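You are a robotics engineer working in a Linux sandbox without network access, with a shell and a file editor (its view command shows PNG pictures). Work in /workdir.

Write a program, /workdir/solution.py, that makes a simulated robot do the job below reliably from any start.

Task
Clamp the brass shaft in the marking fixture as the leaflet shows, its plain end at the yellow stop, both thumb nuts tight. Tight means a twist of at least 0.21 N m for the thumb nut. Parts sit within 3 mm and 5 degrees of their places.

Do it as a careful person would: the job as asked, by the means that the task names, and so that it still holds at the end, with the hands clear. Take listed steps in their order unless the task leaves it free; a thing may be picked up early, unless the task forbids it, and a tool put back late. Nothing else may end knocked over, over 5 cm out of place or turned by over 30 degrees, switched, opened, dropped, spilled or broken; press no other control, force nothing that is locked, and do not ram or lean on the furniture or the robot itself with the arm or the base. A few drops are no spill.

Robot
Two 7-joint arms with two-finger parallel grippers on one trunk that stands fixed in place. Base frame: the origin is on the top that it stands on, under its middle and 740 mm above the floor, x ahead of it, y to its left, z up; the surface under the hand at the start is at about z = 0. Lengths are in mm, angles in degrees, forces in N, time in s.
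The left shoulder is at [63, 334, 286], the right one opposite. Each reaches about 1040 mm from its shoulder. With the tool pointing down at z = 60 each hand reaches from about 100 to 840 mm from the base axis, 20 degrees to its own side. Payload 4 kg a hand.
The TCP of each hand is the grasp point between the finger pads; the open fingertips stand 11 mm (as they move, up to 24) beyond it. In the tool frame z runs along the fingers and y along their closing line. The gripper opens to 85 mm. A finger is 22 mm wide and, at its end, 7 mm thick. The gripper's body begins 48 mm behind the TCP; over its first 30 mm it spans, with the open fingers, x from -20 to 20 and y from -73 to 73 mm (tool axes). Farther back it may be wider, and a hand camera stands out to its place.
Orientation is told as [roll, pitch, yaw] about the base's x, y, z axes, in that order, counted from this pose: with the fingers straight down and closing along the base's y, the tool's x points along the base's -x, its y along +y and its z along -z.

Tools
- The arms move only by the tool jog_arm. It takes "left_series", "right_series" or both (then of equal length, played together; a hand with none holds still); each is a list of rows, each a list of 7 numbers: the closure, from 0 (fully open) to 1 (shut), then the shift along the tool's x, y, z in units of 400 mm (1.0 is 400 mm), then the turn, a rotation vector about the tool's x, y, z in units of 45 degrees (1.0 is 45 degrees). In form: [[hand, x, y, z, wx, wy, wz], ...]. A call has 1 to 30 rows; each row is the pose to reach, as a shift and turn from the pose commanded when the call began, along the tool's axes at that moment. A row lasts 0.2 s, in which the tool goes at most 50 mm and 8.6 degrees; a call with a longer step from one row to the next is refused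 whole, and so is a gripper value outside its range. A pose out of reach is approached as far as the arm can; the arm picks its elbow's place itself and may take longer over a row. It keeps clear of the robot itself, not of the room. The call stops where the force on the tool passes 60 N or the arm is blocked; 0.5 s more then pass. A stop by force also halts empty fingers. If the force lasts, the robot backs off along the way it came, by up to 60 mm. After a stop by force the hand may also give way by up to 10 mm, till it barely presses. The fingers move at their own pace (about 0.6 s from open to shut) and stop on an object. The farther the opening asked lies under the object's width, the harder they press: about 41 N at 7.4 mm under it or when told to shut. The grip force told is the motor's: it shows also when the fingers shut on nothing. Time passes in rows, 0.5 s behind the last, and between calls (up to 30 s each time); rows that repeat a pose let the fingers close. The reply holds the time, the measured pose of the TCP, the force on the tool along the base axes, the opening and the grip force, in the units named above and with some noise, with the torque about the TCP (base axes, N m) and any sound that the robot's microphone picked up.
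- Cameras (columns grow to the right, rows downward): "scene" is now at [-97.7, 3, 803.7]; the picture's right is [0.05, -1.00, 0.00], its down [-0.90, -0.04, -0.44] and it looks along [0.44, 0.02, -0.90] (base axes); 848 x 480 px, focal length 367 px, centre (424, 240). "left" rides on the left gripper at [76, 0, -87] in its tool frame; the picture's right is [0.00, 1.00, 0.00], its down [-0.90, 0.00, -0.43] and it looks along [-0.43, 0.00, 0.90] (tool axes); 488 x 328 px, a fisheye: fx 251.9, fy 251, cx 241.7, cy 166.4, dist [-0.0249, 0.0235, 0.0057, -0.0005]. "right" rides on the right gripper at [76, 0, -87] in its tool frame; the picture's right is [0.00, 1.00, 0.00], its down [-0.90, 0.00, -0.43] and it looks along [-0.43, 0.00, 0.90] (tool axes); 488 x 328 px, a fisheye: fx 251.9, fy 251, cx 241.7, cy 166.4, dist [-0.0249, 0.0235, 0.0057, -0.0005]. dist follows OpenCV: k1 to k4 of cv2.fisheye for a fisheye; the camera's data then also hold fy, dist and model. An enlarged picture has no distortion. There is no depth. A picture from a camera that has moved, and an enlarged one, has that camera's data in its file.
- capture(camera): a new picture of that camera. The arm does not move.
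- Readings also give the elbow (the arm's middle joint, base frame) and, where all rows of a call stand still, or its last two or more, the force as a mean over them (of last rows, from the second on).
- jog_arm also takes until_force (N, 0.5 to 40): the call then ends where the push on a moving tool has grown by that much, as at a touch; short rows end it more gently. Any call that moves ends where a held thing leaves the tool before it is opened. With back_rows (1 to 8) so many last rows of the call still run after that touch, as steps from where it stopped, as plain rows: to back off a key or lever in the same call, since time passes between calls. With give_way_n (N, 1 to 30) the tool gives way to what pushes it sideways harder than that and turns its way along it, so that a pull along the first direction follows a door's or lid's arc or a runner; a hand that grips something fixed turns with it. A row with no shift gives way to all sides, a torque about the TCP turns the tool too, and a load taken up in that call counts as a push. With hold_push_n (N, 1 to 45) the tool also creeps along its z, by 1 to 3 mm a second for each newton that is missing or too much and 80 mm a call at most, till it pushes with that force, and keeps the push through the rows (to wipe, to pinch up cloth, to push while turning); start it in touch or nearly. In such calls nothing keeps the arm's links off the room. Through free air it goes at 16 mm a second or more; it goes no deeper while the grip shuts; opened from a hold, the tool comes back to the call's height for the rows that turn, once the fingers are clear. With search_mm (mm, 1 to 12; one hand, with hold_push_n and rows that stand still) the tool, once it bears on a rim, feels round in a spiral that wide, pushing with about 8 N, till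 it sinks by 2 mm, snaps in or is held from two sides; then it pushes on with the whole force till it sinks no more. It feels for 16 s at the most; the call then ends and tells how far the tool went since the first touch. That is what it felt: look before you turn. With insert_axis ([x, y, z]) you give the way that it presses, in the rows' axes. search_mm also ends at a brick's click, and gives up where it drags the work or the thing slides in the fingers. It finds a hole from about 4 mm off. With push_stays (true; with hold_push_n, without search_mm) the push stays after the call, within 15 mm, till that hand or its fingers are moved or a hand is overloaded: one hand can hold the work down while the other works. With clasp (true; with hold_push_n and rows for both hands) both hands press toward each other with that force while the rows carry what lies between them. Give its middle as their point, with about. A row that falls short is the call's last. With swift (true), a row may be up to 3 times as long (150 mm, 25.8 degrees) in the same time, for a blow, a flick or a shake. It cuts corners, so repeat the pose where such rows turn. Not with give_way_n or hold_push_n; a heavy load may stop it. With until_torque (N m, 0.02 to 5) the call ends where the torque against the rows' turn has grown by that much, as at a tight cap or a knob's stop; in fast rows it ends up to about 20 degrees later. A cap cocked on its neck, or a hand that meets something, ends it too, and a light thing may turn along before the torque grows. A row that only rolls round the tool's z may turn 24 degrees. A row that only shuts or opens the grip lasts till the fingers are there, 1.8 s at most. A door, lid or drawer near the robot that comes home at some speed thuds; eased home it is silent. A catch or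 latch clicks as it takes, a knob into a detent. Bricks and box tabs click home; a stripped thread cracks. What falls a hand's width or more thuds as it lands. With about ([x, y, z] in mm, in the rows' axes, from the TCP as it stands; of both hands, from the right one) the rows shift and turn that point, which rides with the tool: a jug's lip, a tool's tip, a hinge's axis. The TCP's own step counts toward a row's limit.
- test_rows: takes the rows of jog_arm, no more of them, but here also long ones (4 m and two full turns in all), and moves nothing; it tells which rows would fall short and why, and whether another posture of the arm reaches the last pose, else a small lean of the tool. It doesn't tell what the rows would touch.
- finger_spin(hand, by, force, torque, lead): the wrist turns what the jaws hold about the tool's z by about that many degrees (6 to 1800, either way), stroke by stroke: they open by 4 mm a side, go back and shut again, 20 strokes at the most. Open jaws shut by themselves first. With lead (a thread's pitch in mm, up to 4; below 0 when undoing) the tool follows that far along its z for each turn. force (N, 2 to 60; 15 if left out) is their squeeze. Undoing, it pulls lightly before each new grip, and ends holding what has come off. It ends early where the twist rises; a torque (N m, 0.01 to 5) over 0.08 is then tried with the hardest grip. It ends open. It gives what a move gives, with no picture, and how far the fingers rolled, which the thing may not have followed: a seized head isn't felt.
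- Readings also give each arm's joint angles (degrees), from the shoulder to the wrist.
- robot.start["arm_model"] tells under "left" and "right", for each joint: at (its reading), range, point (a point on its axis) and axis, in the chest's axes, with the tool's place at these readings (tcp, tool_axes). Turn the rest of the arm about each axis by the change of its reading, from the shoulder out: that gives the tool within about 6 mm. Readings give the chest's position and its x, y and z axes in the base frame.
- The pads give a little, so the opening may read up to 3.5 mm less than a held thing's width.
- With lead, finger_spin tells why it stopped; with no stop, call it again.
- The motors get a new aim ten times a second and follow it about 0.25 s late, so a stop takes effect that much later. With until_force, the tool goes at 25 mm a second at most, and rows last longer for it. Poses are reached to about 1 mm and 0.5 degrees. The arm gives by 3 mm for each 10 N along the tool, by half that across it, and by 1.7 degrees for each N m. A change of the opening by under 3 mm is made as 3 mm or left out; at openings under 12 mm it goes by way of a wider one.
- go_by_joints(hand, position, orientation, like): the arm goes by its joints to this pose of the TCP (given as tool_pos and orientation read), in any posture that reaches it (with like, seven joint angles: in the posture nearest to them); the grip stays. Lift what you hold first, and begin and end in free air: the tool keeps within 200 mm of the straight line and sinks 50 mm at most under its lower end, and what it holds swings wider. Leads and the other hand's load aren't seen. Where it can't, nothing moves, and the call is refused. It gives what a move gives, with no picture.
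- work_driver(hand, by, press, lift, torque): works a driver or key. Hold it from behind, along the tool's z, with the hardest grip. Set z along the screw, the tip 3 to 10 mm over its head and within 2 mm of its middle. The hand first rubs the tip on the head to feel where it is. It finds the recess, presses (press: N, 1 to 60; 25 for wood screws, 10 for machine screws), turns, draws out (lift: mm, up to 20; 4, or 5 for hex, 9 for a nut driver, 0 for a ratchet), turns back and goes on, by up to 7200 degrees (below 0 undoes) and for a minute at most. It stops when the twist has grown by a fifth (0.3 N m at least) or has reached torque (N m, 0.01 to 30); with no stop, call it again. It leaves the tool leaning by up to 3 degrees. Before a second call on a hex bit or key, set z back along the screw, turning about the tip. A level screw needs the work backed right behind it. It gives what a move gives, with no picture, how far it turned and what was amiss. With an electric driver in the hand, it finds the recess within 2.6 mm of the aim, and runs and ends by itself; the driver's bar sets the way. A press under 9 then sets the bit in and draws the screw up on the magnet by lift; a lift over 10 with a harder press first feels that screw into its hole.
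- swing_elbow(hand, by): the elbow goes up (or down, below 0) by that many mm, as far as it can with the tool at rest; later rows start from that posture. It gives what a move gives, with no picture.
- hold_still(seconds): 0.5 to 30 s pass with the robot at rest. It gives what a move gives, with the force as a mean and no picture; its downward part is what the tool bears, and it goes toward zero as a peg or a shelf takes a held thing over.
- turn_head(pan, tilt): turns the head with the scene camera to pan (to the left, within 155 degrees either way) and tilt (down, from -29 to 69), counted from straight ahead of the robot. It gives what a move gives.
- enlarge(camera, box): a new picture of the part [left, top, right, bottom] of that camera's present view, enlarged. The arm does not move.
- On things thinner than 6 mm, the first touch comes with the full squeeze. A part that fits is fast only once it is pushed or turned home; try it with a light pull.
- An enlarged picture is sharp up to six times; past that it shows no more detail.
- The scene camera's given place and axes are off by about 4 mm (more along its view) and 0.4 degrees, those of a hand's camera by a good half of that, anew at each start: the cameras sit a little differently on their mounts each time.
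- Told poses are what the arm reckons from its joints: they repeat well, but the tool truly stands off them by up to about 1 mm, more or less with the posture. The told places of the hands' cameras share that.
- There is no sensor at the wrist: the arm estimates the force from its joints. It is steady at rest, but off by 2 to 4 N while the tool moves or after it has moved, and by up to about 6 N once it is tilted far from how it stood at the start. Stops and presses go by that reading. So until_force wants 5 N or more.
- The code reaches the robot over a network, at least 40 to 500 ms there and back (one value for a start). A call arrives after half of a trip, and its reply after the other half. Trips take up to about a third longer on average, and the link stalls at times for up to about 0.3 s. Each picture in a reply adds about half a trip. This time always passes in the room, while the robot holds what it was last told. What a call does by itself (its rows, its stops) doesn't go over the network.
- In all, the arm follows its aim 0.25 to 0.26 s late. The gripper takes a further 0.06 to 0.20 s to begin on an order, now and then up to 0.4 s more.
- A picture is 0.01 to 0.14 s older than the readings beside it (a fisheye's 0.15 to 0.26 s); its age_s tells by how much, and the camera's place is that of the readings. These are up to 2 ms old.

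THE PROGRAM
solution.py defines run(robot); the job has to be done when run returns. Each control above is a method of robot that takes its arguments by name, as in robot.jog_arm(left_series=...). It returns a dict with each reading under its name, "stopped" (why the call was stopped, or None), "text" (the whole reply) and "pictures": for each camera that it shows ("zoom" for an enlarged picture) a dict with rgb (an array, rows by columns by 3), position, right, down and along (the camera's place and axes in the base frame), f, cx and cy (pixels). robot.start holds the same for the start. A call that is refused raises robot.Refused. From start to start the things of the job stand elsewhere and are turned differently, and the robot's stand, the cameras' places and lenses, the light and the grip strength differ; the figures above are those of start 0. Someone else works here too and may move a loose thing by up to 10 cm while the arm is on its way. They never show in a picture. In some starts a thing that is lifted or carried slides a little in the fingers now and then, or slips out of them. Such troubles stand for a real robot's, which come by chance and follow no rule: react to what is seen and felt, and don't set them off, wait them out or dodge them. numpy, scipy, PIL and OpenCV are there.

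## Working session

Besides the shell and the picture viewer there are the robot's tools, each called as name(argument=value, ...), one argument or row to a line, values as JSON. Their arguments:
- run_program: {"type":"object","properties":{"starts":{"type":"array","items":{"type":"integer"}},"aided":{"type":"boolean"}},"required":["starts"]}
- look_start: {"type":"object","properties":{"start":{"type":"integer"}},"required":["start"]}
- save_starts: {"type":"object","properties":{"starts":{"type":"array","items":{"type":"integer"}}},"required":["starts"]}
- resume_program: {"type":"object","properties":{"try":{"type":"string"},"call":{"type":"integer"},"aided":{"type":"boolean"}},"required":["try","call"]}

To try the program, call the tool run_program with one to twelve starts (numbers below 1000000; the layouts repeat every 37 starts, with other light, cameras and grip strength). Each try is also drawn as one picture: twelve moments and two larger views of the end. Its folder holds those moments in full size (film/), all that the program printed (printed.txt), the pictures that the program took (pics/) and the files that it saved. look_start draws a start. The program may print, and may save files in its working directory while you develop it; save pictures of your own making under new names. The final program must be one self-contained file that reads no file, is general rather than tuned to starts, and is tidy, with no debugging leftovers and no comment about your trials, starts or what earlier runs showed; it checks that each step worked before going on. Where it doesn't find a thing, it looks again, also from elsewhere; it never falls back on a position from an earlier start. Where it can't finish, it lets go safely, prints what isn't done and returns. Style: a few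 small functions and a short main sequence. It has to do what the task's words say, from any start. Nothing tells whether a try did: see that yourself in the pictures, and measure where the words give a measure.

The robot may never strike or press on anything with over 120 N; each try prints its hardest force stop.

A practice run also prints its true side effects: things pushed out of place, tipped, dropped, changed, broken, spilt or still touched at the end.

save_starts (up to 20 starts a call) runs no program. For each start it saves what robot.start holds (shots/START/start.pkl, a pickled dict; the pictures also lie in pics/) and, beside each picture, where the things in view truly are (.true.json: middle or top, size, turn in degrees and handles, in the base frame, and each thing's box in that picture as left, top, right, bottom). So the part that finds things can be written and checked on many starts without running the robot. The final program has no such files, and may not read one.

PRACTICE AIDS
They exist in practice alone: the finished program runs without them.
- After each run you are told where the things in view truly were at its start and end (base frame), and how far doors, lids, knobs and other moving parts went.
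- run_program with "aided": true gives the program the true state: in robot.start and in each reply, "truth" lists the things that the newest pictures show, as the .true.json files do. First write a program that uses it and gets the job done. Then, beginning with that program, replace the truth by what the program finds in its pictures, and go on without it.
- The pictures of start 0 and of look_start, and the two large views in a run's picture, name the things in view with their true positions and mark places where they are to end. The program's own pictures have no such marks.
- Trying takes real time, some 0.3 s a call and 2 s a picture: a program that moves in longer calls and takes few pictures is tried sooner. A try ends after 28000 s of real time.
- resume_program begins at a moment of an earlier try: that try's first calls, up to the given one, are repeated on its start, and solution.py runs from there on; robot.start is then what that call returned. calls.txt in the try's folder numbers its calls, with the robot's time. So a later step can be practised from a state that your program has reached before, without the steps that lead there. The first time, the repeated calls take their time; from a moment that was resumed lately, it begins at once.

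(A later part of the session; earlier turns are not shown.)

```bash
cd /workdir; cat src/e_hand.py src/f_arm.py src/g_bench.py
```

```text
# ---------------------------------------------------------------- the robot's shape

WRIST = 310         # from the TCP back to the wrist joint
CAMERA = frame([76, 0, -87], [-0.903, 0, -0.429], [-0.429, 0, 0.903])      # in the tool frame
TRUNK = Shape(20).rod([0, 0, 0], [0, 0, 65], 53).box([-40, -29, 0], [74, 29, 122]).solid(
    [(x + dx, y, z) for x, z in ((5, 122), (-70, 480)) for dx in (-30, 18) for y in (-20, 20)])
STAND = Shape(20).rod([0, 0, 0], [0, 0, 345], 53).box([-64, -42, 0], [0, 42, 85])


def fingertip(opening):
    """How far the fingertips stand beyond the TCP."""
    return np.sqrt(57.15 ** 2 - (opening / 2 - 4.7) ** 2) - 32.5


@functools.cache
def fingers(opening):
    shape, y, z = Shape(), opening / 2, fingertip(opening)
    for s in (-1, 1):
        shape.box([-11, s * y, z - 37.5], [11, s * (y + 7), z])
        shape.box([-7.5, s * (y + 7), z - 42], [7.5, s * (y + 13.5), z - 7])
    return shape


def pad_shape(opening):
    """The two finger pads, exactly enough to gauge a camera on them."""
    shape, y, z = Shape(1), opening / 2 + 0.1, fingertip(opening)
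    corner = [(6 + 5 * np.cos(a), z - 5 + 5 * np.sin(a)) for a in np.radians(range(0, 91, 15))]
    for s in (-1, 1):
        shape.prism([(-11, z - 37.5), (11, z - 37.5)] + corner + [(-x, h) for x, h in corner[::-1]], sorted((s * y, s * (y + 6.6))), 0)
        shape.edge(steps([11, s * (y + 1.6), z - 37.5], [11, s * (y + 1.6), z - 5], 1), Z, X, X, 0)
        shape.box([-13, s * (y + 1.6), z - 60], [9, s * (y + 14), z - 20])
    return shape


@functools.cache
def palm(opening):
    """The hand from the fingers' joints up to the wrist."""
    shape, y, z = Shape(gap=20), opening / 2, fingertip(opening)
    knuckle = (y + 24, z - 53)
    links = [((y + 8, z - 45), knuckle, 14), (knuckle, (62, -72 - opening / 4), 14), ((y + 7, z - 60), (12.7, -80), 19)]
    for s, (a, b, half) in itertools.product((-1, 1), links):
        shape.solid([(x, s * (p[0] + dy), p[1] + dz) for p in (a, b) for x in (-half, half)
                     for dy, dz in ((-7.5, 0), (7.5, 0), (0, -7.5), (0, 7.5))])
    shape.solid([(x, s * dy, dz) for x in (-19, 19) for s in (-1, 1) for dy, dz in ((20, -48), (42, -84), (38, -104))])
    shape.solid([(x, dy, dz) for dy in (-13, 13) for x, dz in ((64, -95), (87, -85), (98, -107), (75, -118), (38, -126))])
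    shape.box([-54, -13, -122], [-30, 13, -84]).box([33, -46, -171], [79, 46, -137])
    return shape.rod([0, 0, -200], [0, 0, -102], 38)


@functools.cache
def hand(shut, wide):
    """The hand's convex pieces as it moves between two openings, and how much to thicken each for safety."""
    pieces = np.concatenate([fingers(shut).pieces[:, :12], fingers(wide).pieces[:, :12]], axis=1)
    wrist = Shape(50).rod([0, 0, -WRIST - 45], [0, 0, -200], 46)
    pieces = np.vstack([pieces, palm(wide).pieces, wrist.pieces])
    return pieces, np.r_[np.zeros(4), np.full(6, 1.0), np.full(len(pieces) - 10, 4.0)]


def beads(capsules, count=7):
    """Capsules as rows of balls: x, y, z, radius."""
    return np.vstack([np.column_stack([np.linspace(a, b, count), np.full(count, r)]) for a, b, r in capsules])


def gap_between(balls, others):
    return (dist(balls[:, None, :3], others[:, :3]) - balls[:, None, 3] - others[:, 3]).min()


# ---------------------------------------------------------------- the arms

PITCH, TORQUE = 1.25, 0.3       # the nuts' thread, and their twist in N m with a margin over the 0.21 asked for


class Trouble(Exception):
    """A step did not go as planned."""


def stride(A, B):
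    return max(dist(A[:3, 3], B[:3, 3]) / 44, turns(A, B) / 7.5)


def line(A, B, step=44.0):
    """Poses from A (left out) straight to B, each a row's length at most from the one before."""
    turn, count = turn_of(inv(A) @ B), int(max(stride(A, B), dist(A[:3, 3], B[:3, 3]) / step)) + 1
    return [pose((B[:3, 3] - A[:3, 3]) * t) @ A @ pose(turn=turn * t) for t in np.arange(1, count + 1) / count]


class Linkage:
    """The model of one arm. Angles and poses may come in stacks."""

    def __init__(self, model, chest):
        self.zero, self.range = np.array(model["at"]), np.array(model["range"])
        self.points, self.axes = np.array(model["point"]) + chest, unit(np.array(model["axis"]))
        self.tool = frame(model["tcp"] + chest, *np.array(model["tool_axes"])[1:])
        self.foot = self.points[0] * [1, 1, 0]

    def chain(self, q):
        """The tool's pose and the joints' points and axes at these angles."""
        turns = Rotation.from_rotvec((self.axes * (q - self.zero)[..., None]).reshape(-1, 3), degrees=True)
        T, points, axes = np.tile(np.eye(4), (*q.shape[:-1], 1, 1)), [], []
        for turn, point, axis in zip(np.moveaxis(turns.as_matrix().reshape(*q.shape, 3, 3), -3, 0), self.points, self.axes):
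            points.append(T[..., :3, :3] @ point + T[..., :3, 3])
            axes.append(T[..., :3, :3] @ axis)
            T[..., :3, :3] = T[..., :3, :3] @ turn
            T[..., :3, 3] = points[-1] - T[..., :3, :3] @ point
        return T @ self.tool, np.stack(points, axis=-2), np.stack(axes, axis=-2)

    def toward(self, q, goal, lift=0.0):
        """One least step of the joints to the goal, raising the elbow a little if asked; and the miss before it."""
        T, points, axes = self.chain(q)
        Jt = np.concatenate([np.cross(axes, T[..., None, :3, 3] - points) / 300, axes], axis=-1)
        J = Jt.swapaxes(-1, -2)
        turn = Rotation.from_matrix(goal[..., :3, :3] @ T[..., :3, :3].swapaxes(-1, -2)).as_rotvec()
        miss = np.concatenate([(goal - T)[..., :3, 3] / 300, turn], axis=-1)[..., None]
        up = lift * np.cross(axes, points[..., 3:4, :] - points)[..., 2:] / 300 * (np.arange(7) < 3)[:, None]
        change = (up + Jt @ np.linalg.solve(J @ Jt + 1e-4 * np.eye(6), miss - J @ up))[..., 0]
        return q + np.degrees(change) / np.maximum(1, np.abs(change).max(axis=-1, keepdims=True) / 0.7), dist(miss[..., 0], 0) * 300

    def spare(self, q):
        """How far the angles are from the nearest limit, in shares of the least that a planned pose must have."""
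        room = np.minimum(q - self.range[:, 0], self.range[:, 1] - q) / [10, 10, 10, 2, 10, 6, 15]
        return np.minimum(room.min(axis=-1), (q[..., 3] - 8) / 28)

    def posture(self, T):
        """The angles, elbow up, at which the tool has this pose, and their spare (0 if it is out of reach)."""
        x, y, _ = np.moveaxis(T[..., :3, 3] - WRIST * T[..., :3, 2] - self.foot, -1, 0)
        bearing, heading = np.degrees(np.arctan2(y, x)), np.degrees(np.arctan2(T[..., 0, 1], -T[..., 1, 1]))
        q = np.tile([0, 25, 0, 95, 0, 60, 0.0], (*T.shape[:-2], 1))
        q[..., 0], q[..., 6] = bearing * self.axes[0, 2], ((heading - bearing + 180) % 360 - 180) * self.axes[6, 2]
        for lift in [0] * 3 + [0.5] * 4 + [0] * 2:
            q, miss = self.toward(q, T, lift)
        return q, self.spare(q) * (miss < 1.5)

    def track(self, q, path):
        """The postures in which the arm would follow the path, or None if it can't."""
        postures, bound = [], [0, 1, 0, 1, 1, 1, 1]     # the arm keeps the other two in their ranges by swinging its elbow
        least = min(0.25, self.spare(q * bound) - 0.15)
        for goal in path:
            for _ in range(3):
                q, miss = self.toward(q, goal)
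            if miss > 3 or self.spare(q * bound) < least:
                return None
            postures.append(q)
        return postures

    def polar(self, T, q):
        """A tool pose as the wrist's radius and bearing from the stand, the TCP's height, a lean (two angles) and a roll."""
        x, y, _ = apply(T, -WRIST * Z) - self.foot
        bearing = np.degrees(np.arctan2(y, x))
        T = pose(turn=-bearing * Z) @ T
        lean = unit(np.cross(-Z, T[:3, 2])) * angle(-Z, T[:3, 2])
        across = pose(turn=-lean) @ T[:, 0]
        roll = np.degrees(np.arctan2(across[1], across[0]))
        return np.array([np.hypot(x, y), bearing, T[2, 3], *lean[:2], roll + 360 * round((q[6] * self.axes[6, 2] - roll) / 360)])

    def from_polar(self, c):
        T = pose(self.foot, c[1] * Z) @ pose(c[0] * X, [c[3], c[4], 0]) @ pose(turn=c[5] * Z) @ pose(-WRIST * Z, 180 * X)
        return raised(T, c[2] - T[2, 3])

    def arc(self, a, b):
        """Poses from one polar pose (left out) round the stand to another."""
        rough = [self.from_polar(c) for c in np.linspace(a, b, 7)]
        count = int(6.2 * max(map(stride, rough, rough[1:]))) + 1
        return [self.from_polar(c) for c in np.linspace(a, b, count + 1)[1:]]

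    def limbs(self, q):
        """Balls that fill the upper arm, the forearm and the hand."""
        T, p, _ = self.chain(q)
        return beads([(p[1], p[3], 52), (p[3], p[5], 48), (p[5], apply(T, [0, 0, -110]), 44), (apply(T, [70, 0, -120]), T[:3, 3], 40)])


class Arm(Linkage):
    """One arm with its latest readings and its plain moves."""

    def __init__(self, robot, side):
        super().__init__(robot.start["arm_model"][side], np.array(robot.start["chest position"]))
        self.robot, self.side, self.opening, self.mount = robot, side, 85, np.eye(4)
        self.parking = self.from_polar([250, 66 * np.sign(self.foot[1]), 330, 0, 0, 0])
        self.parked = self.limbs(self.posture(self.parking)[0])
        self.parked = np.vstack([self.parked, self.parked - [0, 0, 110, 0]])       # the other arm needs room to rise, too
        self.note(robot.start)

    def note(self, reply):
        self.T, self.angles = pose(reply[self.side + "_tool_pos"]), list(reply[self.side + "_orientation"])
        self.T[:3, :3] = Rotation.from_euler("xyz", self.angles, degrees=True).as_matrix() * [-1, 1, -1]
        self.q, self.width = np.array(reply[self.side + "_joint angles"]), reply[self.side + "_grip_width"]
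        self.force = np.array(reply[self.side + "_ft_force"])
        return reply

    def in_the_way(self):
        """The arm's shapes with their poses, as they hide things from a camera."""
        p, opening = self.chain(self.q)[1], round(self.width)
        limbs = Shape(100).rod(p[1], p[3], 62).rod(p[3], p[5], 55)
        return [(STAND, pose(self.foot)), (limbs, np.eye(4)), (palm(opening), self.T), (fingers(opening), self.T)]

    def picture(self, point, radius):
        """An enlarged picture of what lies within the radius of the point."""
        lens, way = self.robot.start["pictures"][self.side], apply(inv(self.T @ CAMERA), point)
        middle = [lens["cx"], lens["cy"]] + lens["f"] * unit(way[:2]) * np.radians(angle(way, Z))
        side = int(np.clip(2 * lens["f"] * np.arctan2(radius, dist(way, 0)), 82, 300))
        low = np.clip(middle - side / 2, 0, np.array(np.shape(lens["rgb"])[1::-1]) - side).astype(int)
        return self.robot.enlarge(camera=self.side, box=[*low.tolist(), *(low + side).tolist()])["pictures"]["zoom"]

    def jog(self, path, **options):
        """Follows the poses, one a row; gives why it was stopped, or None."""
        for part in (path[i:i + 30] for i in range(0, len(path), 30)):
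            shifts = [inv(self.T) @ T for T in part]
            rows = [[1 - self.opening / 85, *(D[:3, 3] / 400).tolist(), *(turn_of(D) / 45).tolist()] for D in shifts]
            reply = self.note(self.robot.jog_arm(**{self.side + "_series": rows}, **options))
            if reply["stopped"]:
                return reply["stopped"]
        return None

    def go(self, path):
        stopped = self.jog(path)
        if stopped or stride(self.T, path[-1]) > 0.3:
            raise Trouble(f"the {self.side} arm did not arrive ({stopped})")

    def settle(self, goal):
        """Goes straight to the goal and takes out what error is left."""
        for _ in range(4):
            if dist(goal[:2, 3], self.T[:2, 3]) > 0.3 or stride(self.T, goal) > 0.07:
                self.go(line(self.T, goal))

    def touch(self, way, step):
        """Goes this way, in steps of this length, until it touches something; gives how far it fell short."""
        goal = pose(way) @ self.T
        self.jog(line(self.T, goal, step), until_force=6)
        return (goal - self.T)[:3, 3] @ unit(way)

    def lower(self, height, step=2.0):
        return self.touch(Z * (height - self.T[2, 3]), step)

    def feel(self):
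        """Feels round for the hole on whose rim the held thing bears, and pushes it in."""
        self.jog([self.T] * 2, hold_push_n=8, search_mm=4, insert_axis=(-self.T[2, :3]).tolist())

    def lift(self, by, step=15.0):
        self.go(line(self.T, raised(self.T, by), step))

    def set_opening(self, opening):
        if opening != self.opening:
            self.opening = opening
            self.jog([self.T])

    def spin(self, by):
        """Turns a nut, stroke by stroke, by this angle at the most; gives why it stopped."""
        reply = self.note(self.robot.finger_spin(hand=self.side, by=by, lead=PITCH * np.sign(by).item(), torque=TORQUE if by > 0 else 3 * TORQUE))
        self.opening = round(self.width)
        return reply["stopped"] or ""

    def rest(self):
        self.note(self.robot.hold_still(seconds=0.5))

    def raise_elbow(self):
        """Brings the elbow back over the line from shoulder to wrist, from which long moves make it stray."""
        best, spare = self.posture(self.T)
        if not spare or self.chain(best)[1][3, 2] - self.chain(self.q)[1][3, 2] > 8:
            self.note(self.robot.swing_elbow(hand=self.side, by=400))
        if spare and abs(best[1]) < 15 and abs(self.q[2] - best[2]) > 25:
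            self.note(self.robot.go_by_joints(hand=self.side, position=self.T[:3, 3].tolist(), orientation=self.angles, like=best.tolist()))


# ---------------------------------------------------------------- the bench as it is known

WAYS = np.vstack([Z] + [[np.cos(up) * np.cos(a), np.cos(up) * np.sin(a), np.sin(up)]
                        for up, gap in zip(np.radians(range(0, 90, 15)), (5, 15, 15, 15, 30, 30)) for a in np.radians(range(0, 360, gap))])
TABLE = Shape().box([-3000, -3000, -30], [3000, 3000, -PLATE_HEIGHT])
TOPS = 4.0          # a gap over a top is as good as one this many times as wide beside a thing


class Room:
    """Things as they bar the way from above: each reaches down to the table."""

    def __init__(self, things):
        normals = [shape.solids[0][:, :3] @ T[:3, :3].T for shape, T in things if shape in (PLATE, LEAFLET)]
        ways = np.vstack([WAYS] + normals)
        self.ways = np.float32(ways[ways[:, 2] > -0.001].T)
        self.ways[:, 0] *= TOPS
        self.far = np.vstack([(np.float32(apply(T, shape.pieces)) @ self.ways).max(axis=1) for shape, T in things])

    def gaps(self, pieces, pads=0.0, shifts=np.zeros((1, 3))):
        """The least gap between the things and these convex pieces, thickened by pads, for each of the shifts."""
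        near = (np.float32(pieces) @ self.ways).min(axis=1) - np.float32(np.outer(pads, dist(self.ways.T, 0)))
        apart = (near[:, None] - self.far).reshape(-1, near.shape[1])
        moved = np.float32(shifts) @ self.ways
        apart = apart[(apart + moved.min(axis=0)).max(axis=1) < 20]
        return (apart + moved[:, None]).max(axis=2, initial=-1e3).min(axis=1, initial=20)


class Part:
    """A part as it was last seen, and in which picture; seat is its place in the fixture once it is there."""

    def __init__(self, kind, T, score, view=None):
        self.kind, self.T, self.score, self.view, self.seat = kind, T, score, view, None

    @property
    def middle(self):
        return apply(self.T, self.kind.shape.middle)

    @property
    def thing(self):
        return self.kind.shape, self.T

    @property
    def seen_closely(self):
        return dist(self.view.T[:3, 3], self.middle) < 280

    def like(self, other):
        return self.kind.colour == other.kind.colour or {self.kind.colour, other.kind.colour} == {"grey", "black"}

    def behind(self, other):
        """Whether the other part would have hidden this one in its picture."""
        return other.kind.shape.hides(apply(inv(other.T), [self.middle]), apply(inv(other.T), self.view.T[:3, 3]), -1.0)[0]

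    def under(self, other, T=None):
        """Whether the other part is in the way of lifting this one, or of lowering it to the pose T."""
        return Room([other.thing]).gaps(apply(self.T if T is None else T, self.kind.shape.pieces), -3.0)[0] < 0


class Bench:
    """Where the plate, the leaflet and the parts are."""

    def __init__(self, view):
        self.plate, self.mat = find_plate(view), find_mat(view)
        self.leaflet = find_leaflet(view, self.plate, self.mat)
        self.parts = []

    def things(self, but=()):
        return [(TRUNK, np.eye(4)), (LEAFLET, self.leaflet), (PLATE, self.plate), (TRAYS, self.plate)] + [
            part.thing for part in self.parts if part not in but]

    def loose(self):
        return [part for part in self.parts if part.seat is None]

    def ground(self, places):
        """The height of the plate, a tray or the mat at these places."""
        at = apply(inv(self.plate), places)[..., None, :2]
        inside = ((at > FLOORS[:, 0, :2]) & (at < FLOORS[:, 1, :2])).all(axis=-1)
        return self.plate[2, 3] + np.where(inside, FLOORS[:, 1, 2], -PLATE_HEIGHT).max(axis=-1)

    def rested(self, view, kind, T):
        """The pose level in a seat or on the ground, if the picture, which tells little of depth, bears that out as well."""
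        R = kind.levelled(T, 300)
        corners, sight = apply(R, kind.shape.pieces), R[:3, 3] - view.T[:3, 3]
        gaps = [(R - seat)[2, 3] for seat in self.plate @ kind.seats if kind.misfit(R, seat) < 2.5]
        gap = gaps[0] if gaps else (corners[..., 2] - self.ground(corners)).min()
        R = fit([view], kind.shape, pose(-sight * gap / sight[2]) @ R, [2, 2, 0.3, 0.05, 0.05, 3], (2, 1, 0.5))
        if gap < 3.5 and kind in (WASHER, NUT) or abs(gap) < 7 and agreement(view, kind.shape, R) > agreement(view, kind.shape, T) - 0.07:
            return R
        return kind.levelled(T, 100)

    def lacking(self):
        """The kinds of which not all parts have been seen clearly."""
        return [kind for kind in KINDS if sum(p.kind is kind and (p.score >= SURE or p.seat is not None) for p in self.parts) < len(kind.seats)]

    def covered(self, part):
        return any(part.under(other) for other in self.parts if other is not part)

    def doubts(self, part):
        """Whether the part is unclear, is one too many, seems to lie under another or may be in a seat."""
        extra = sum(other.kind is part.kind for other in self.parts) > len(part.kind.seats)
        seated = any(part.kind.misfit(part.T, self.plate @ seat) < 3 for seat in part.kind.seats)
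        return part.score < SURE or extra or seated or self.covered(part)

    def follow_plate(self, view, doubt=6):
        """Takes the plate's pose from a close picture, since the arm's own error changes with its posture."""
        view.things = view.robot + [part.thing for part in self.parts]
        plate = fit([view], PLATE, slid(view, PLATE, self.plate, doubt), [2, 2, 1, 0.1, 0.1, 1], (2, 2, 1, 1, 0.5, 0.5))
        if agreement(view, PLATE, plate) < 0.42:
            return False
        self.plate = frame(plate[:3, 3], plate[:3, 1], Z)
        for part in self.parts:
            if part.seat is not None:
                part.T = self.plate @ part.seat
        return True

    def fixed(self):
        return self.things(but=self.parts)[:3] + [part.thing for part in self.parts if part.seat is not None]

    def filled(self, seat):
        return any(part.seat is seat for part in self.parts)

    def review(self, view, part):
        """Takes the part's pose and score from this picture, if it shows the part well enough."""
        kind, shape = part.kind, part.kind.shape
        view.things = view.robot + self.fixed() + [p.thing for p in self.loose() if p.score > SURE and not p.like(part)]
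        share = view.share(shape, part.T)
        if share > 0.6 and view.grain(part.middle) < max(0.7, part.view.grain(part.middle)):
            fits = [fit([view], shape, part.T @ flip, [5, 5, 5, 4, 4, 10], (5, 4, 3, 2, 1, 1, 0.5)) for flip in kind.flips]
            T = max(fits, key=lambda T: belief(view, kind, T))
            if part.score and dist(view.T[:2, 3], part.view.T[:2, 3]) < 30 and dist(apply(T, shape.middle), part.middle) < 6:
                T = fit([view, part.view], shape, T, [3, 3, 3, 3, 3, 5], (2, 1, 0.5, 0.5))
            score = belief(view, kind, T)
            if score > LIKELY or share > 0.85:
                part.T, part.score, part.view = self.rested(view, kind, T), score, view

    def spot(self, view, kinds):
        """Checks the known parts against the picture, searches it for parts of these kinds and keeps the likeliest."""
        for colour, z, low, high in (("black", 4, (0, 94), (66, 121)), ("grey", 18, (25, 38), (50, 62))):
            pixels = np.argwhere(view.colours[colour])          # the plate's flanges and printed rings look like parts
            at = np.abs(apply(inv(self.plate), view.on_level(pixels[:, ::-1], z)))[:, :2]
            view.colours[colour][tuple(pixels[((at >= low) & (at < high)).all(axis=1)].T)] = 0.5

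        def wanted(places):
            return on_mat(self.mat, places, 10) & (dist(places, view.T[:3, 3]) < 1.4 * view.f)
        guesses = [Part(kind, self.plate @ seat, 0, view) for kind in kinds for seat in kind.seats if not self.filled(seat)]
        for part in self.loose() + guesses:
            self.review(view, part)
        view.things = view.robot + self.fixed()
        found = [Part(kind, self.rested(view, kind, T), score - 0.02, view) for kind in kinds if not all(map(self.filled, kind.seats))
                 for score, T in search(view, kind, self.ground, wanted) if score > LIKELY]
        walls = Room([thing for thing in view.things if thing[0] in (TRUNK, STAND, LEAFLET)])
        found = [part for part in found if walls.gaps(apply(part.T, part.kind.shape.pieces), -4.0)[0] > 0]
        parts, self.parts = self.parts + found + [part for part in guesses if part.score > SURE], []
        for part in sorted(parts, key=lambda p: (p.seat is None, -p.score)):
            rivals, seats = sum(p.kind is part.kind for p in self.parts), part.kind.seats
            spare = all(map(self.filled, seats)) or rivals >= len(seats) + 2 * (part.score > SURE)
            double = any(part.like(other) and (part.behind(other) or other.behind(part)) for other in self.loose())
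            if part.seat is not None or part.score > LIKELY and not spare and not double:
                self.parts.append(part)
        for part in self.loose():
            for seat in part.kind.seats:
                if part.seen_closely and part.kind is not NUT and not self.filled(seat) and part.kind.misfit(part.T, self.plate @ seat) < 0.8:
                    part.seat, part.T = seat, self.plate @ seat
```

```bash
cd /workdir; cat src/h_plan.py src/i_look.py
```

```text
# ---------------------------------------------------------------- planning a move

Grip = collections.namedtuple("Grip", "width T shifts costs")       # hand poses of one attitude, in the part's frame
Move = collections.namedtuple("Move", "cost arm part width start grasp goal seat")
TOO_HARD = 11.5     # a cost
HIGH, LOW = 110, 45         # heights over a grip from which the part is looked at


@functools.cache
def grips(kind):
    """All ways to take a part of this kind; they cost less the more the pads cover and the nearer to its middle."""
    found = []
    for axis, width, low, high in kind.faces:
        patch = np.array(list(itertools.product(*(steps(a, b, dist(low, high) / 16) for a, b in zip(low, high)))))
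        centre, fine = patch.mean(axis=0), dist(low, high) / 10
        for side, a in itertools.product((1, -1) if kind.alike else (1,), np.arange(0, 360, 7.5)):
            T = frame(centre, side * axis, apply(pose(turn=axis * a), X if axis is Z else -Z))
            x, _, z = apply(inv(T), patch).T
            across = np.arange(0, x.max() + 8, 1 if kind is VEE and axis is X else 3)
            dx, dz = (g.reshape(-1, 1) for g in np.meshgrid(np.r_[across, -across[1:]], np.arange(z.min() + 2, z.max() + 9, min(fine, 3))))
            inset = np.minimum(11 - np.abs(x - dx), np.minimum(dz - z, z - dz + 37.5))
            cover = np.clip(inset / 5, 0, 1)
            good = inset.max(axis=1) > 2.5
            off = dist(cover[good] @ patch / cover[good].sum(axis=1, keepdims=True), centre)
            shifts = dx[good] * T[:3, 0] + (dz[good] - fingertip(width)) * T[:3, 2]
            found.append(Grip(width, T, shifts, off / 20 + np.abs(dx[good, 0]) / 30 - 0.8 * np.log(cover[good].sum(axis=1) / min(len(patch), 120))))
    return found


def square(kind):
    """The grips that have the hand's axis on the part's own, so that a roll of the wrist spins it."""
    grip = next(grip for grip in grips(kind) if grip.T[2, 2] < -0.999)
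    centred = dist(grip.shifts[:, :2], 0) < 0.1
    return [grip._replace(shifts=grip.shifts[centred], costs=grip.costs[centred])]


class Planner:
    """Chooses the arm, the grip and the place for the next move. After a failure, whim varies its choice."""

    def __init__(self, bench, arms):
        self.bench, self.arms, self.whim = bench, arms, np.zeros((3, 3))

    def room(self, but=()):
        return Room([(TABLE, self.bench.plate)] + [(STAND, pose(arm.foot)) for arm in self.arms] + self.bench.things(but))

    def ease(self, arm, tools, margin=1.0):
        """For each tool pose, a cost that grows as it leans or nears the arm's limits, and the arm's angles there."""
        lean, cant = np.degrees(np.arccos(np.clip(-tools[..., 2, 2], -1, 1))), np.degrees(np.arcsin(np.clip(np.abs(tools[..., 2, 1]), 0, 1)))
        cost, q, fair = np.full(lean.shape, np.inf), np.zeros((*lean.shape, 7)), (lean < 63) & (cant < 31)
        if fair.any():
            q[fair], spare = arm.posture(tools[fair])
            above = raised(tools[fair], HIGH)
            spare = np.minimum(spare, 2.5 * arm.spare(arm.toward(arm.toward(q[fair], above)[0], above)[0]))
            whim = 1 + np.sin(np.sum(tools[fair][:, :3, :3] * self.whim, axis=(1, 2))) + (self.whim[0, 0] * arm.foot[1] > 0)
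            cost[fair] = np.where(spare > margin, 0.8 / np.clip(spare, 0.5, 4) + (q[fair][:, 6] / 220) ** 2 + whim * self.whim.any(), np.inf)
        return cost + (lean / 42) ** 2 + (cant / 12) ** 2, q

    def limbs_clear(self, arm, q, room, margin=15):
        balls = arm.limbs(q)
        other = next(other for other in self.arms if other is not arm)
        return gap_between(balls, other.parked) > margin and room.gaps(balls[7:15, None, :3], balls[7:15, 3] + 5 + margin / 2)[0] > 0

    def route(self, arm, goal, held):
        """A clear path to the goal: straight up, round the stand and straight down; at worst a high one that strains a joint."""
        room, (pieces, pads) = self.room([held.part] if held else ()), hand(arm.opening, arm.opening)
        if held:
            load = apply(inv(held.grasp), held.part.kind.shape.pieces)
            pieces, pads = np.vstack([pieces, load]), np.r_[pads, np.zeros(len(load))]
        ends = (arm.T, arm.q), (goal, arm.posture(goal)[0])
        a, b = (arm.polar(*end) for end in ends)

        def margin(*tools):
            return min(10, *(dist(T[:2, 3], end[:2, 3]) / 6 - 1 for T in tools for end in (arm.T, goal)))
        upright, strained = [arm.polar(frame(T[:3, 3], T[:3, 1], -Z), q) for T, q in ends], None
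        for vias, height in itertools.product([[], upright] + [[[r, c[1], 0, 0, 0, c[5]] for c in (a, b)] for r in (340, 270)],
                                              (0, 120, 160, 210, 270, 330)):
            stops = [a, *(np.r_[c[:2], max(c[2], height, min(a[2], b[2])), c[3:]] for c in (a, *vias, b)), b]
            legs = [arm.arc(*two) for two in itertools.pairwise(stops)]
            path, across = sum(legs, []), slice(len(legs[0]) - 1, 1 - len(legs[-1]) or None)
            if all(room.gaps(np.hstack([apply(A, pieces), apply(B, pieces)]) - 6 * Z, pads + margin(A, B))[0] > 0
                   for A, B in itertools.pairwise(path[across])):
                postures = arm.track(arm.q, path)
                if postures and all(self.limbs_clear(arm, q, room, -5) for q in postures[across]):
                    return path
                if vias and height > 200 and not postures:
                    strained = strained or path
        if strained:
            return strained
        raise Trouble(f"the {arm.side} arm found no clear path")

    def viewpoints(self, arms, point, away):
        """Arms with clear poses, easy ones first and each unlike those before, whose cameras face the point from this far."""
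        room, (pieces, pads) = self.room(), hand(85, 85)
        tools = np.array([pose(point, Z * a) @ pose(turn=Y * (180 + lean)) @ pose(-apply(CAMERA, Z * away))
                          for a in range(0, 360, 15) for lean in range(-45, 46, 15)])
        costs, q = map(np.array, zip(*(self.ease(arm, tools) for arm in arms)))
        while np.isfinite(costs).any():
            i, k = np.unravel_index(costs.argmin(), costs.shape)
            costs[i, k] = np.inf
            if room.gaps(apply(tools[k], pieces), pads + 15)[0] > 0 and self.limbs_clear(arms[i], q[i, k], room):
                yield arms[i], tools[k]
                costs += 4 * np.exp(-(turns(tools, tools[k]) / 70) ** 2)

    def opening(self, move, T):
        """How far the fingers may open round the part at this pose."""
        room = self.room([move.part])
        for opening in (move.width + 16, move.width + 10, move.width + 6):
            pieces, pads = hand(move.width, opening)
            gaps = room.gaps(apply(T @ move.grasp, pieces), pads)[0]
            if gaps > 3:
                break
        return opening

    def holds(self, arm, room, grip, poses, ease, q, limit, margin):
        """For each of the grip's shifts, the least cost of holding the part at one of the poses, and that pose's number."""
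        table = np.full((len(poses), len(grip.shifts)), np.inf)
        for i in np.argsort(ease)[:24]:
            if ease[i] < limit and self.limbs_clear(arm, q[i], room):
                pieces, pads = hand(grip.width, grip.width + 6)
                gaps = room.gaps(apply(poses[i] @ grip.T, pieces), pads, grip.shifts @ poses[i, :3, :3].T)
                table[i] = ease[i] + np.where(gaps > 2.6 * margin - 2, 2 / np.maximum(gaps, 0.6), np.inf)
        return table.min(axis=0), table.argmin(axis=0)

    def best(self, part, goals, extra, choice, arms, room, starts):
        """The cheapest move of the part from one of the starts (none if it is in the hand) to one of the goals, or None."""
        options, attitudes, margin = [], np.array([grip.T for grip in choice])[:, None], 1.0 if len(starts) else 0.5
        for arm in arms:
            take, at_start = self.ease(arm, starts @ attitudes)
            take += np.minimum(turns(starts @ attitudes, arm.T) / 60, 0.4) + min(dist(part.middle[:2], arm.T[:2, 3]) / 80, 0.8)
            usable = np.flatnonzero(np.isfinite(take.min(axis=1)) if len(starts) else [True])
            put, at_goal = self.ease(arm, goals @ attitudes[usable], margin)
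            put += np.minimum(turns(goals @ attitudes[usable], arm.T) / 30, 1.5) * (not len(starts))
            for i, ease, q in zip(usable, put + extra, at_goal):
                ends = [(goals, ease, q), (starts, take[i], at_start[i])][:1 + bool(len(starts))]
                options.append((choice[i].costs.min() + sum(end[1].min() for end in ends), arm, choice[i], ends))
        move, limit = None, TOO_HARD + 6 * self.whim.any()
        for bound, arm, grip, ends in sorted(options, key=lambda option: option[0]):
            if bound < limit:
                costs, which = zip(*(self.holds(arm, room, grip, *end, end[1].min() + limit - bound, margin) for end in ends))
                total = grip.costs + sum(costs)
                if total.min() < limit:
                    k, limit = total.argmin(), total.min()
                    move = Move(limit, arm, part, grip.width, ends[-1][0][which[-1][k]], pose(grip.shifts[k]) @ grip.T, goals[which[0][k]], None)
        return move

    def to_seat(self, part, seat, but=(), held=None):
        """The best move of the part to the seat; held is the move by which it came into the hand, if it is there."""
        kind, goal = part.kind, self.bench.plate @ pose(part.kind.offset) @ seat
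        if any(part.under(other, T) for other in self.bench.parts if other is not part and other not in but
               for T in [goal] + [part.T] * (held is None) if other.seat is None or T is not goal):
            return None
        move = self.best(part, kind.twins(goal), 0, *self.ways(part, held, square if kind is NUT else grips, but))
        return move and move._replace(seat=seat)

    def aside(self, part, held=None):
        """The best move of the part to a free spot on the mat, as nearly upright as can be."""
        kind = part.kind
        if held is None and self.bench.covered(part):
            return None
        rests = [(T, 0.07 * (kind.tilt(rest) - kind.tilt(part.T))) for rest in kind.rests
                 if round(rest[2, 2], 3) in (-1, 0, 1) for T in kind.twins(rest)[::12]]
        options = [(pose(spot + Z * self.bench.ground(spot), Z * a) @ T, cost + far)
                   for spot, far in self.spots(part) for T, cost in rests for a in range(0, 360, 30)]
        if not options:
            return None
        goals, costs = map(np.array, zip(*options))
        lying = (np.abs(goals[:, 2, 2]) < 0.5) & (kind is not SHAFT)
        costs[lying] += self.righting(part, goals[lying])
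        return self.best(part, goals, costs, *self.ways(part, held, grips))

    def righting(self, part, poses):
        """For each pose in which the part lies, how hard it then is to take with the hand leaning half way to its top."""
        room, (pieces, pads) = self.room([part]), hand(40, 56)
        tools = np.array([frame(apply(T, part.kind.shape.middle) + 30 * (Z + T[:3, 2]), side * np.cross(Z, T[:3, 2]), -Z - 1.3 * T[:3, 2])
                          for T in poses for side in (1, -1)]).reshape(-1, 4, 4)
        costs = np.min([self.ease(arm, tools)[0] for arm in self.arms], axis=0)
        costs[[room.gaps(apply(T, pieces), pads)[0] < 5 for T in tools]] = np.inf
        return np.minimum(costs.reshape(-1, 2).min(axis=1, initial=9) - 2, 3)

    def ways(self, part, held, choose, but=()):
        room = self.room([part, *but])
        if held is None:
            return choose(part.kind), self.arms, room, part.kind.twins(part.T)
        return [Grip(held.width, held.grasp, np.zeros((1, 3)), np.zeros(1))], [held.arm], room, np.zeros((0, 4, 4))

    def spots(self, part):
        """A few free places on the mat, with their costs, from which an arm can well take the part to the plate."""
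        grid = np.array(list(itertools.product(range(100, 560, 20), range(-600, 600, 20), [0])))
        middle, room = self.bench.plate[:3, 3], Room(self.bench.things([part]))
        handy = np.any([(np.abs(dist(grid, arm.foot) - 465) < 175) & (abs(dist(middle, arm.foot) - 490) < 190) for arm in self.arms], axis=0)
        grid = grid[handy & on_mat(self.bench.mat, grid, 60)]
        wide, narrow = (room.gaps(np.zeros((1, 1, 3)), part.kind.shape.size + margin, grid) > 0 for margin in (70, 30))
        costs = np.where(wide, 0, np.where(narrow, 0.7, np.inf)) + (dist(grid, middle) + dist(grid, part.T[:3, 3])) / 1000
        found = []
        while len(found) < 4 and np.isfinite(costs).any():
            found.append((grid[costs.argmin()], costs.min()))
            costs[dist(grid, found[-1][0]) < 130] = np.inf
        return found

    def next_move(self, kind, seat):
        """The move that fills the seat, or else one that makes room or brings a part into a better position for it."""
        loose = self.bench.loose()
        parts, target = [part for part in loose if part.kind is kind], (self.bench.plate @ seat)[:3, 3]
        moves = [self.to_seat(part, seat) for part in parts]
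        for part in parts * (not any(moves)):
            def away(other):
                return min(dist(other.T[:3, 3], place) for place in (target, part.T[:3, 3])) - other.kind.shape.size
            near = sorted((other for other in self.bench.parts if other is not part and other in loose and away(other) < 90), key=away)
            blocker = next((other for i, other in enumerate(near) if self.to_seat(part, seat, near[:i + 1])), None)
            moves.append(blocker and self.aside(blocker) or self.aside(part) or next(filter(None, map(self.aside, near)), None))
        if not any(moves):
            raise Trouble(f"no way was found to bring the {kind.name} to its place")
        return min(filter(None, moves), key=lambda move: move.cost + 10 * max(0, SURE - move.part.score))


# ---------------------------------------------------------------- moving about and looking

AREA = np.array([[-110, -740], [620, 700]])       # the part of the table that is searched


class Scout:
    """Parks the arms, finds the bench, and moves one arm at a time over it. held is the move whose part is in a hand."""

    def __init__(self, robot):
        self.robot, self.arms = robot, (Arm(robot, "left"), Arm(robot, "right"))
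        self.held = self.bench = self.planner = None

    def get_ready(self):
        for arm in self.arms:
            arm.lift(max(0, arm.parking[2, 3] - arm.T[2, 3]), 44)
            arm.raise_elbow()
        for arm in sorted(self.arms, key=lambda arm: -abs(arm.T[1, 3])):
            arm.go(arm.arc(arm.polar(arm.T, arm.q), arm.polar(arm.parking, np.zeros(7))))
            arm.raise_elbow()
            self.gauge(arm)
        self.robot.turn_head(pan=0, tilt=69)
        self.bench = Bench(self.overview())
        self.planner = Planner(self.bench, self.arms)
        self.measure_plate()
        self.survey()

    def travel(self, arm, goal):
        for other in self.arms:
            if other is not arm:
                self.park(other)
        if dist(arm.T[:2, 3], goal[:2, 3]) < 6 and turns(arm.T, goal) < 8:
            arm.go(line(arm.T, goal))
        else:
            arm.go(self.planner.route(arm, goal, self.held))
            arm.raise_elbow()

    def park(self, arm):
        if stride(arm.T, arm.parking) > 0.5:
            arm.go(self.planner.route(arm, arm.parking, None))
            arm.raise_elbow()
            arm.set_opening(85)

    def in_the_way(self):
        return [(TRUNK, np.eye(4))] + [thing for arm in self.arms for thing in arm.in_the_way()]

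    def look(self, arm, point, radius):
        arm.rest()
        return View(arm.picture(point, radius), self.in_the_way(), arm.mount)

    def inspect(self, arm, point, radius, kinds):
        """Looks at the point and brings what is known of the plate and the parts there up to date; gives the view."""
        view = self.look(arm, point, radius)
        if dist(point[:2], self.bench.plate[:2, 3]) < 100:
            self.bench.follow_plate(view)
        self.bench.spot(view, kinds)
        return view

    def overview(self):
        """The whole area from the head's camera, joined from six enlarged pictures."""
        view = View(self.robot.capture(camera="scene")["pictures"]["scene"], [])
        whole = np.array(view.rgb.shape[1::-1])
        corners = np.clip(view.project(list(itertools.product(*AREA.T, [0]))), 0, whole)
        low, high = corners.min(axis=0), corners.max(axis=0)
        size = whole * ((high - low + [16, 8]) / (whole * [3, 2])).max()
        tiles = itertools.product(*map(np.linspace, low, high - size, (3, 2)))
        boxes = [np.r_[corner, corner + size].round().astype(int).tolist() for corner in tiles]
        return from_above([self.robot.enlarge(camera="scene", box=box)["pictures"]["zoom"] for box in boxes], self.in_the_way(), *AREA)

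    def gauge(self, arm):
        """Finds how the hand's camera sits on its mount, from where it shows the finger pads."""
        for opening in (70, 60, 50):
            arm.set_opening(opening)
            view, shape = View(arm.picture(arm.T[:3, 3], opening / 2 + 25), []), pad_shape(arm.width)
            T = best_fit(view, shape, arm.T, [range(-6, 7, 2)] * 2 + [[0]] * 4, [3, 3, 3, 0.1, 0.1, 0.1], (2, 1.5, 1, 0.5), arm.T)
            if agreement(view, shape, T) > 0.5:
                arm.mount = inv(view.T) @ arm.T @ inv(T) @ view.T
                return arm.set_opening(85)
        raise Trouble(f"the {arm.side} hand's camera could not be gauged")

    def measure_plate(self):
        for arm, tool in itertools.islice(self.planner.viewpoints(self.arms, self.bench.plate[:3, 3], 240), 3):
            self.travel(arm, tool)
            if self.bench.follow_plate(self.look(arm, self.bench.plate[:3, 3], 130), 14):
                return
        raise Trouble("the plate could not be made out")

    def survey(self, missed=None):
        """Looks from the head, from the parked hands and then from closer by, until every part is found; missed is a kind that was not."""
        for arm in self.arms:
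            self.park(arm)
        view = self.overview()
        view.T = self.bench.plate @ inv(fit([view], BOTH, self.bench.plate, [10, 10, 8, 0.4, 0.4, 1], (10, 8, 6, 4, 3, 2, 1, 1))) @ view.T
        self.bench.leaflet = find_leaflet(view, self.bench.plate, self.bench.mat)
        self.bench.spot(view, self.bench.lacking())
        for arm in self.arms:
            self.bench.spot(self.look(arm, apply(arm.T @ CAMERA, [0, -70, 400]), 220), KINDS)
        places = [(np.array([x, y, 0]), 380, 200) for y in (-500, -250, 0, 250, 500) for x in (170, 400)]
        places += [(apply(self.bench.plate @ seat, kind.shape.middle), 200, 90) for kind in self.bench.lacking()[:1] for seat in kind.seats]
        visited = []
        for _ in range(2 * len(places)):
            doubtful = [part for part in self.bench.loose()
                        if part not in visited and not part.seen_closely and (part.kind is missed or self.bench.doubts(part))][:1]
            if not doubtful and not (self.bench.lacking() and places):
                break
            for part in doubtful:
                part.score, visited = min(part.score, SURE - 0.1), visited + [part]
            point, away, radius = (doubtful[0].middle, 230, 80) if doubtful else places.pop()
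            for arm, tool in itertools.islice(self.planner.viewpoints(self.arms, point, away), 1):
                self.travel(arm, tool)
                self.inspect(arm, point, radius, KINDS if doubtful else self.bench.lacking())
```

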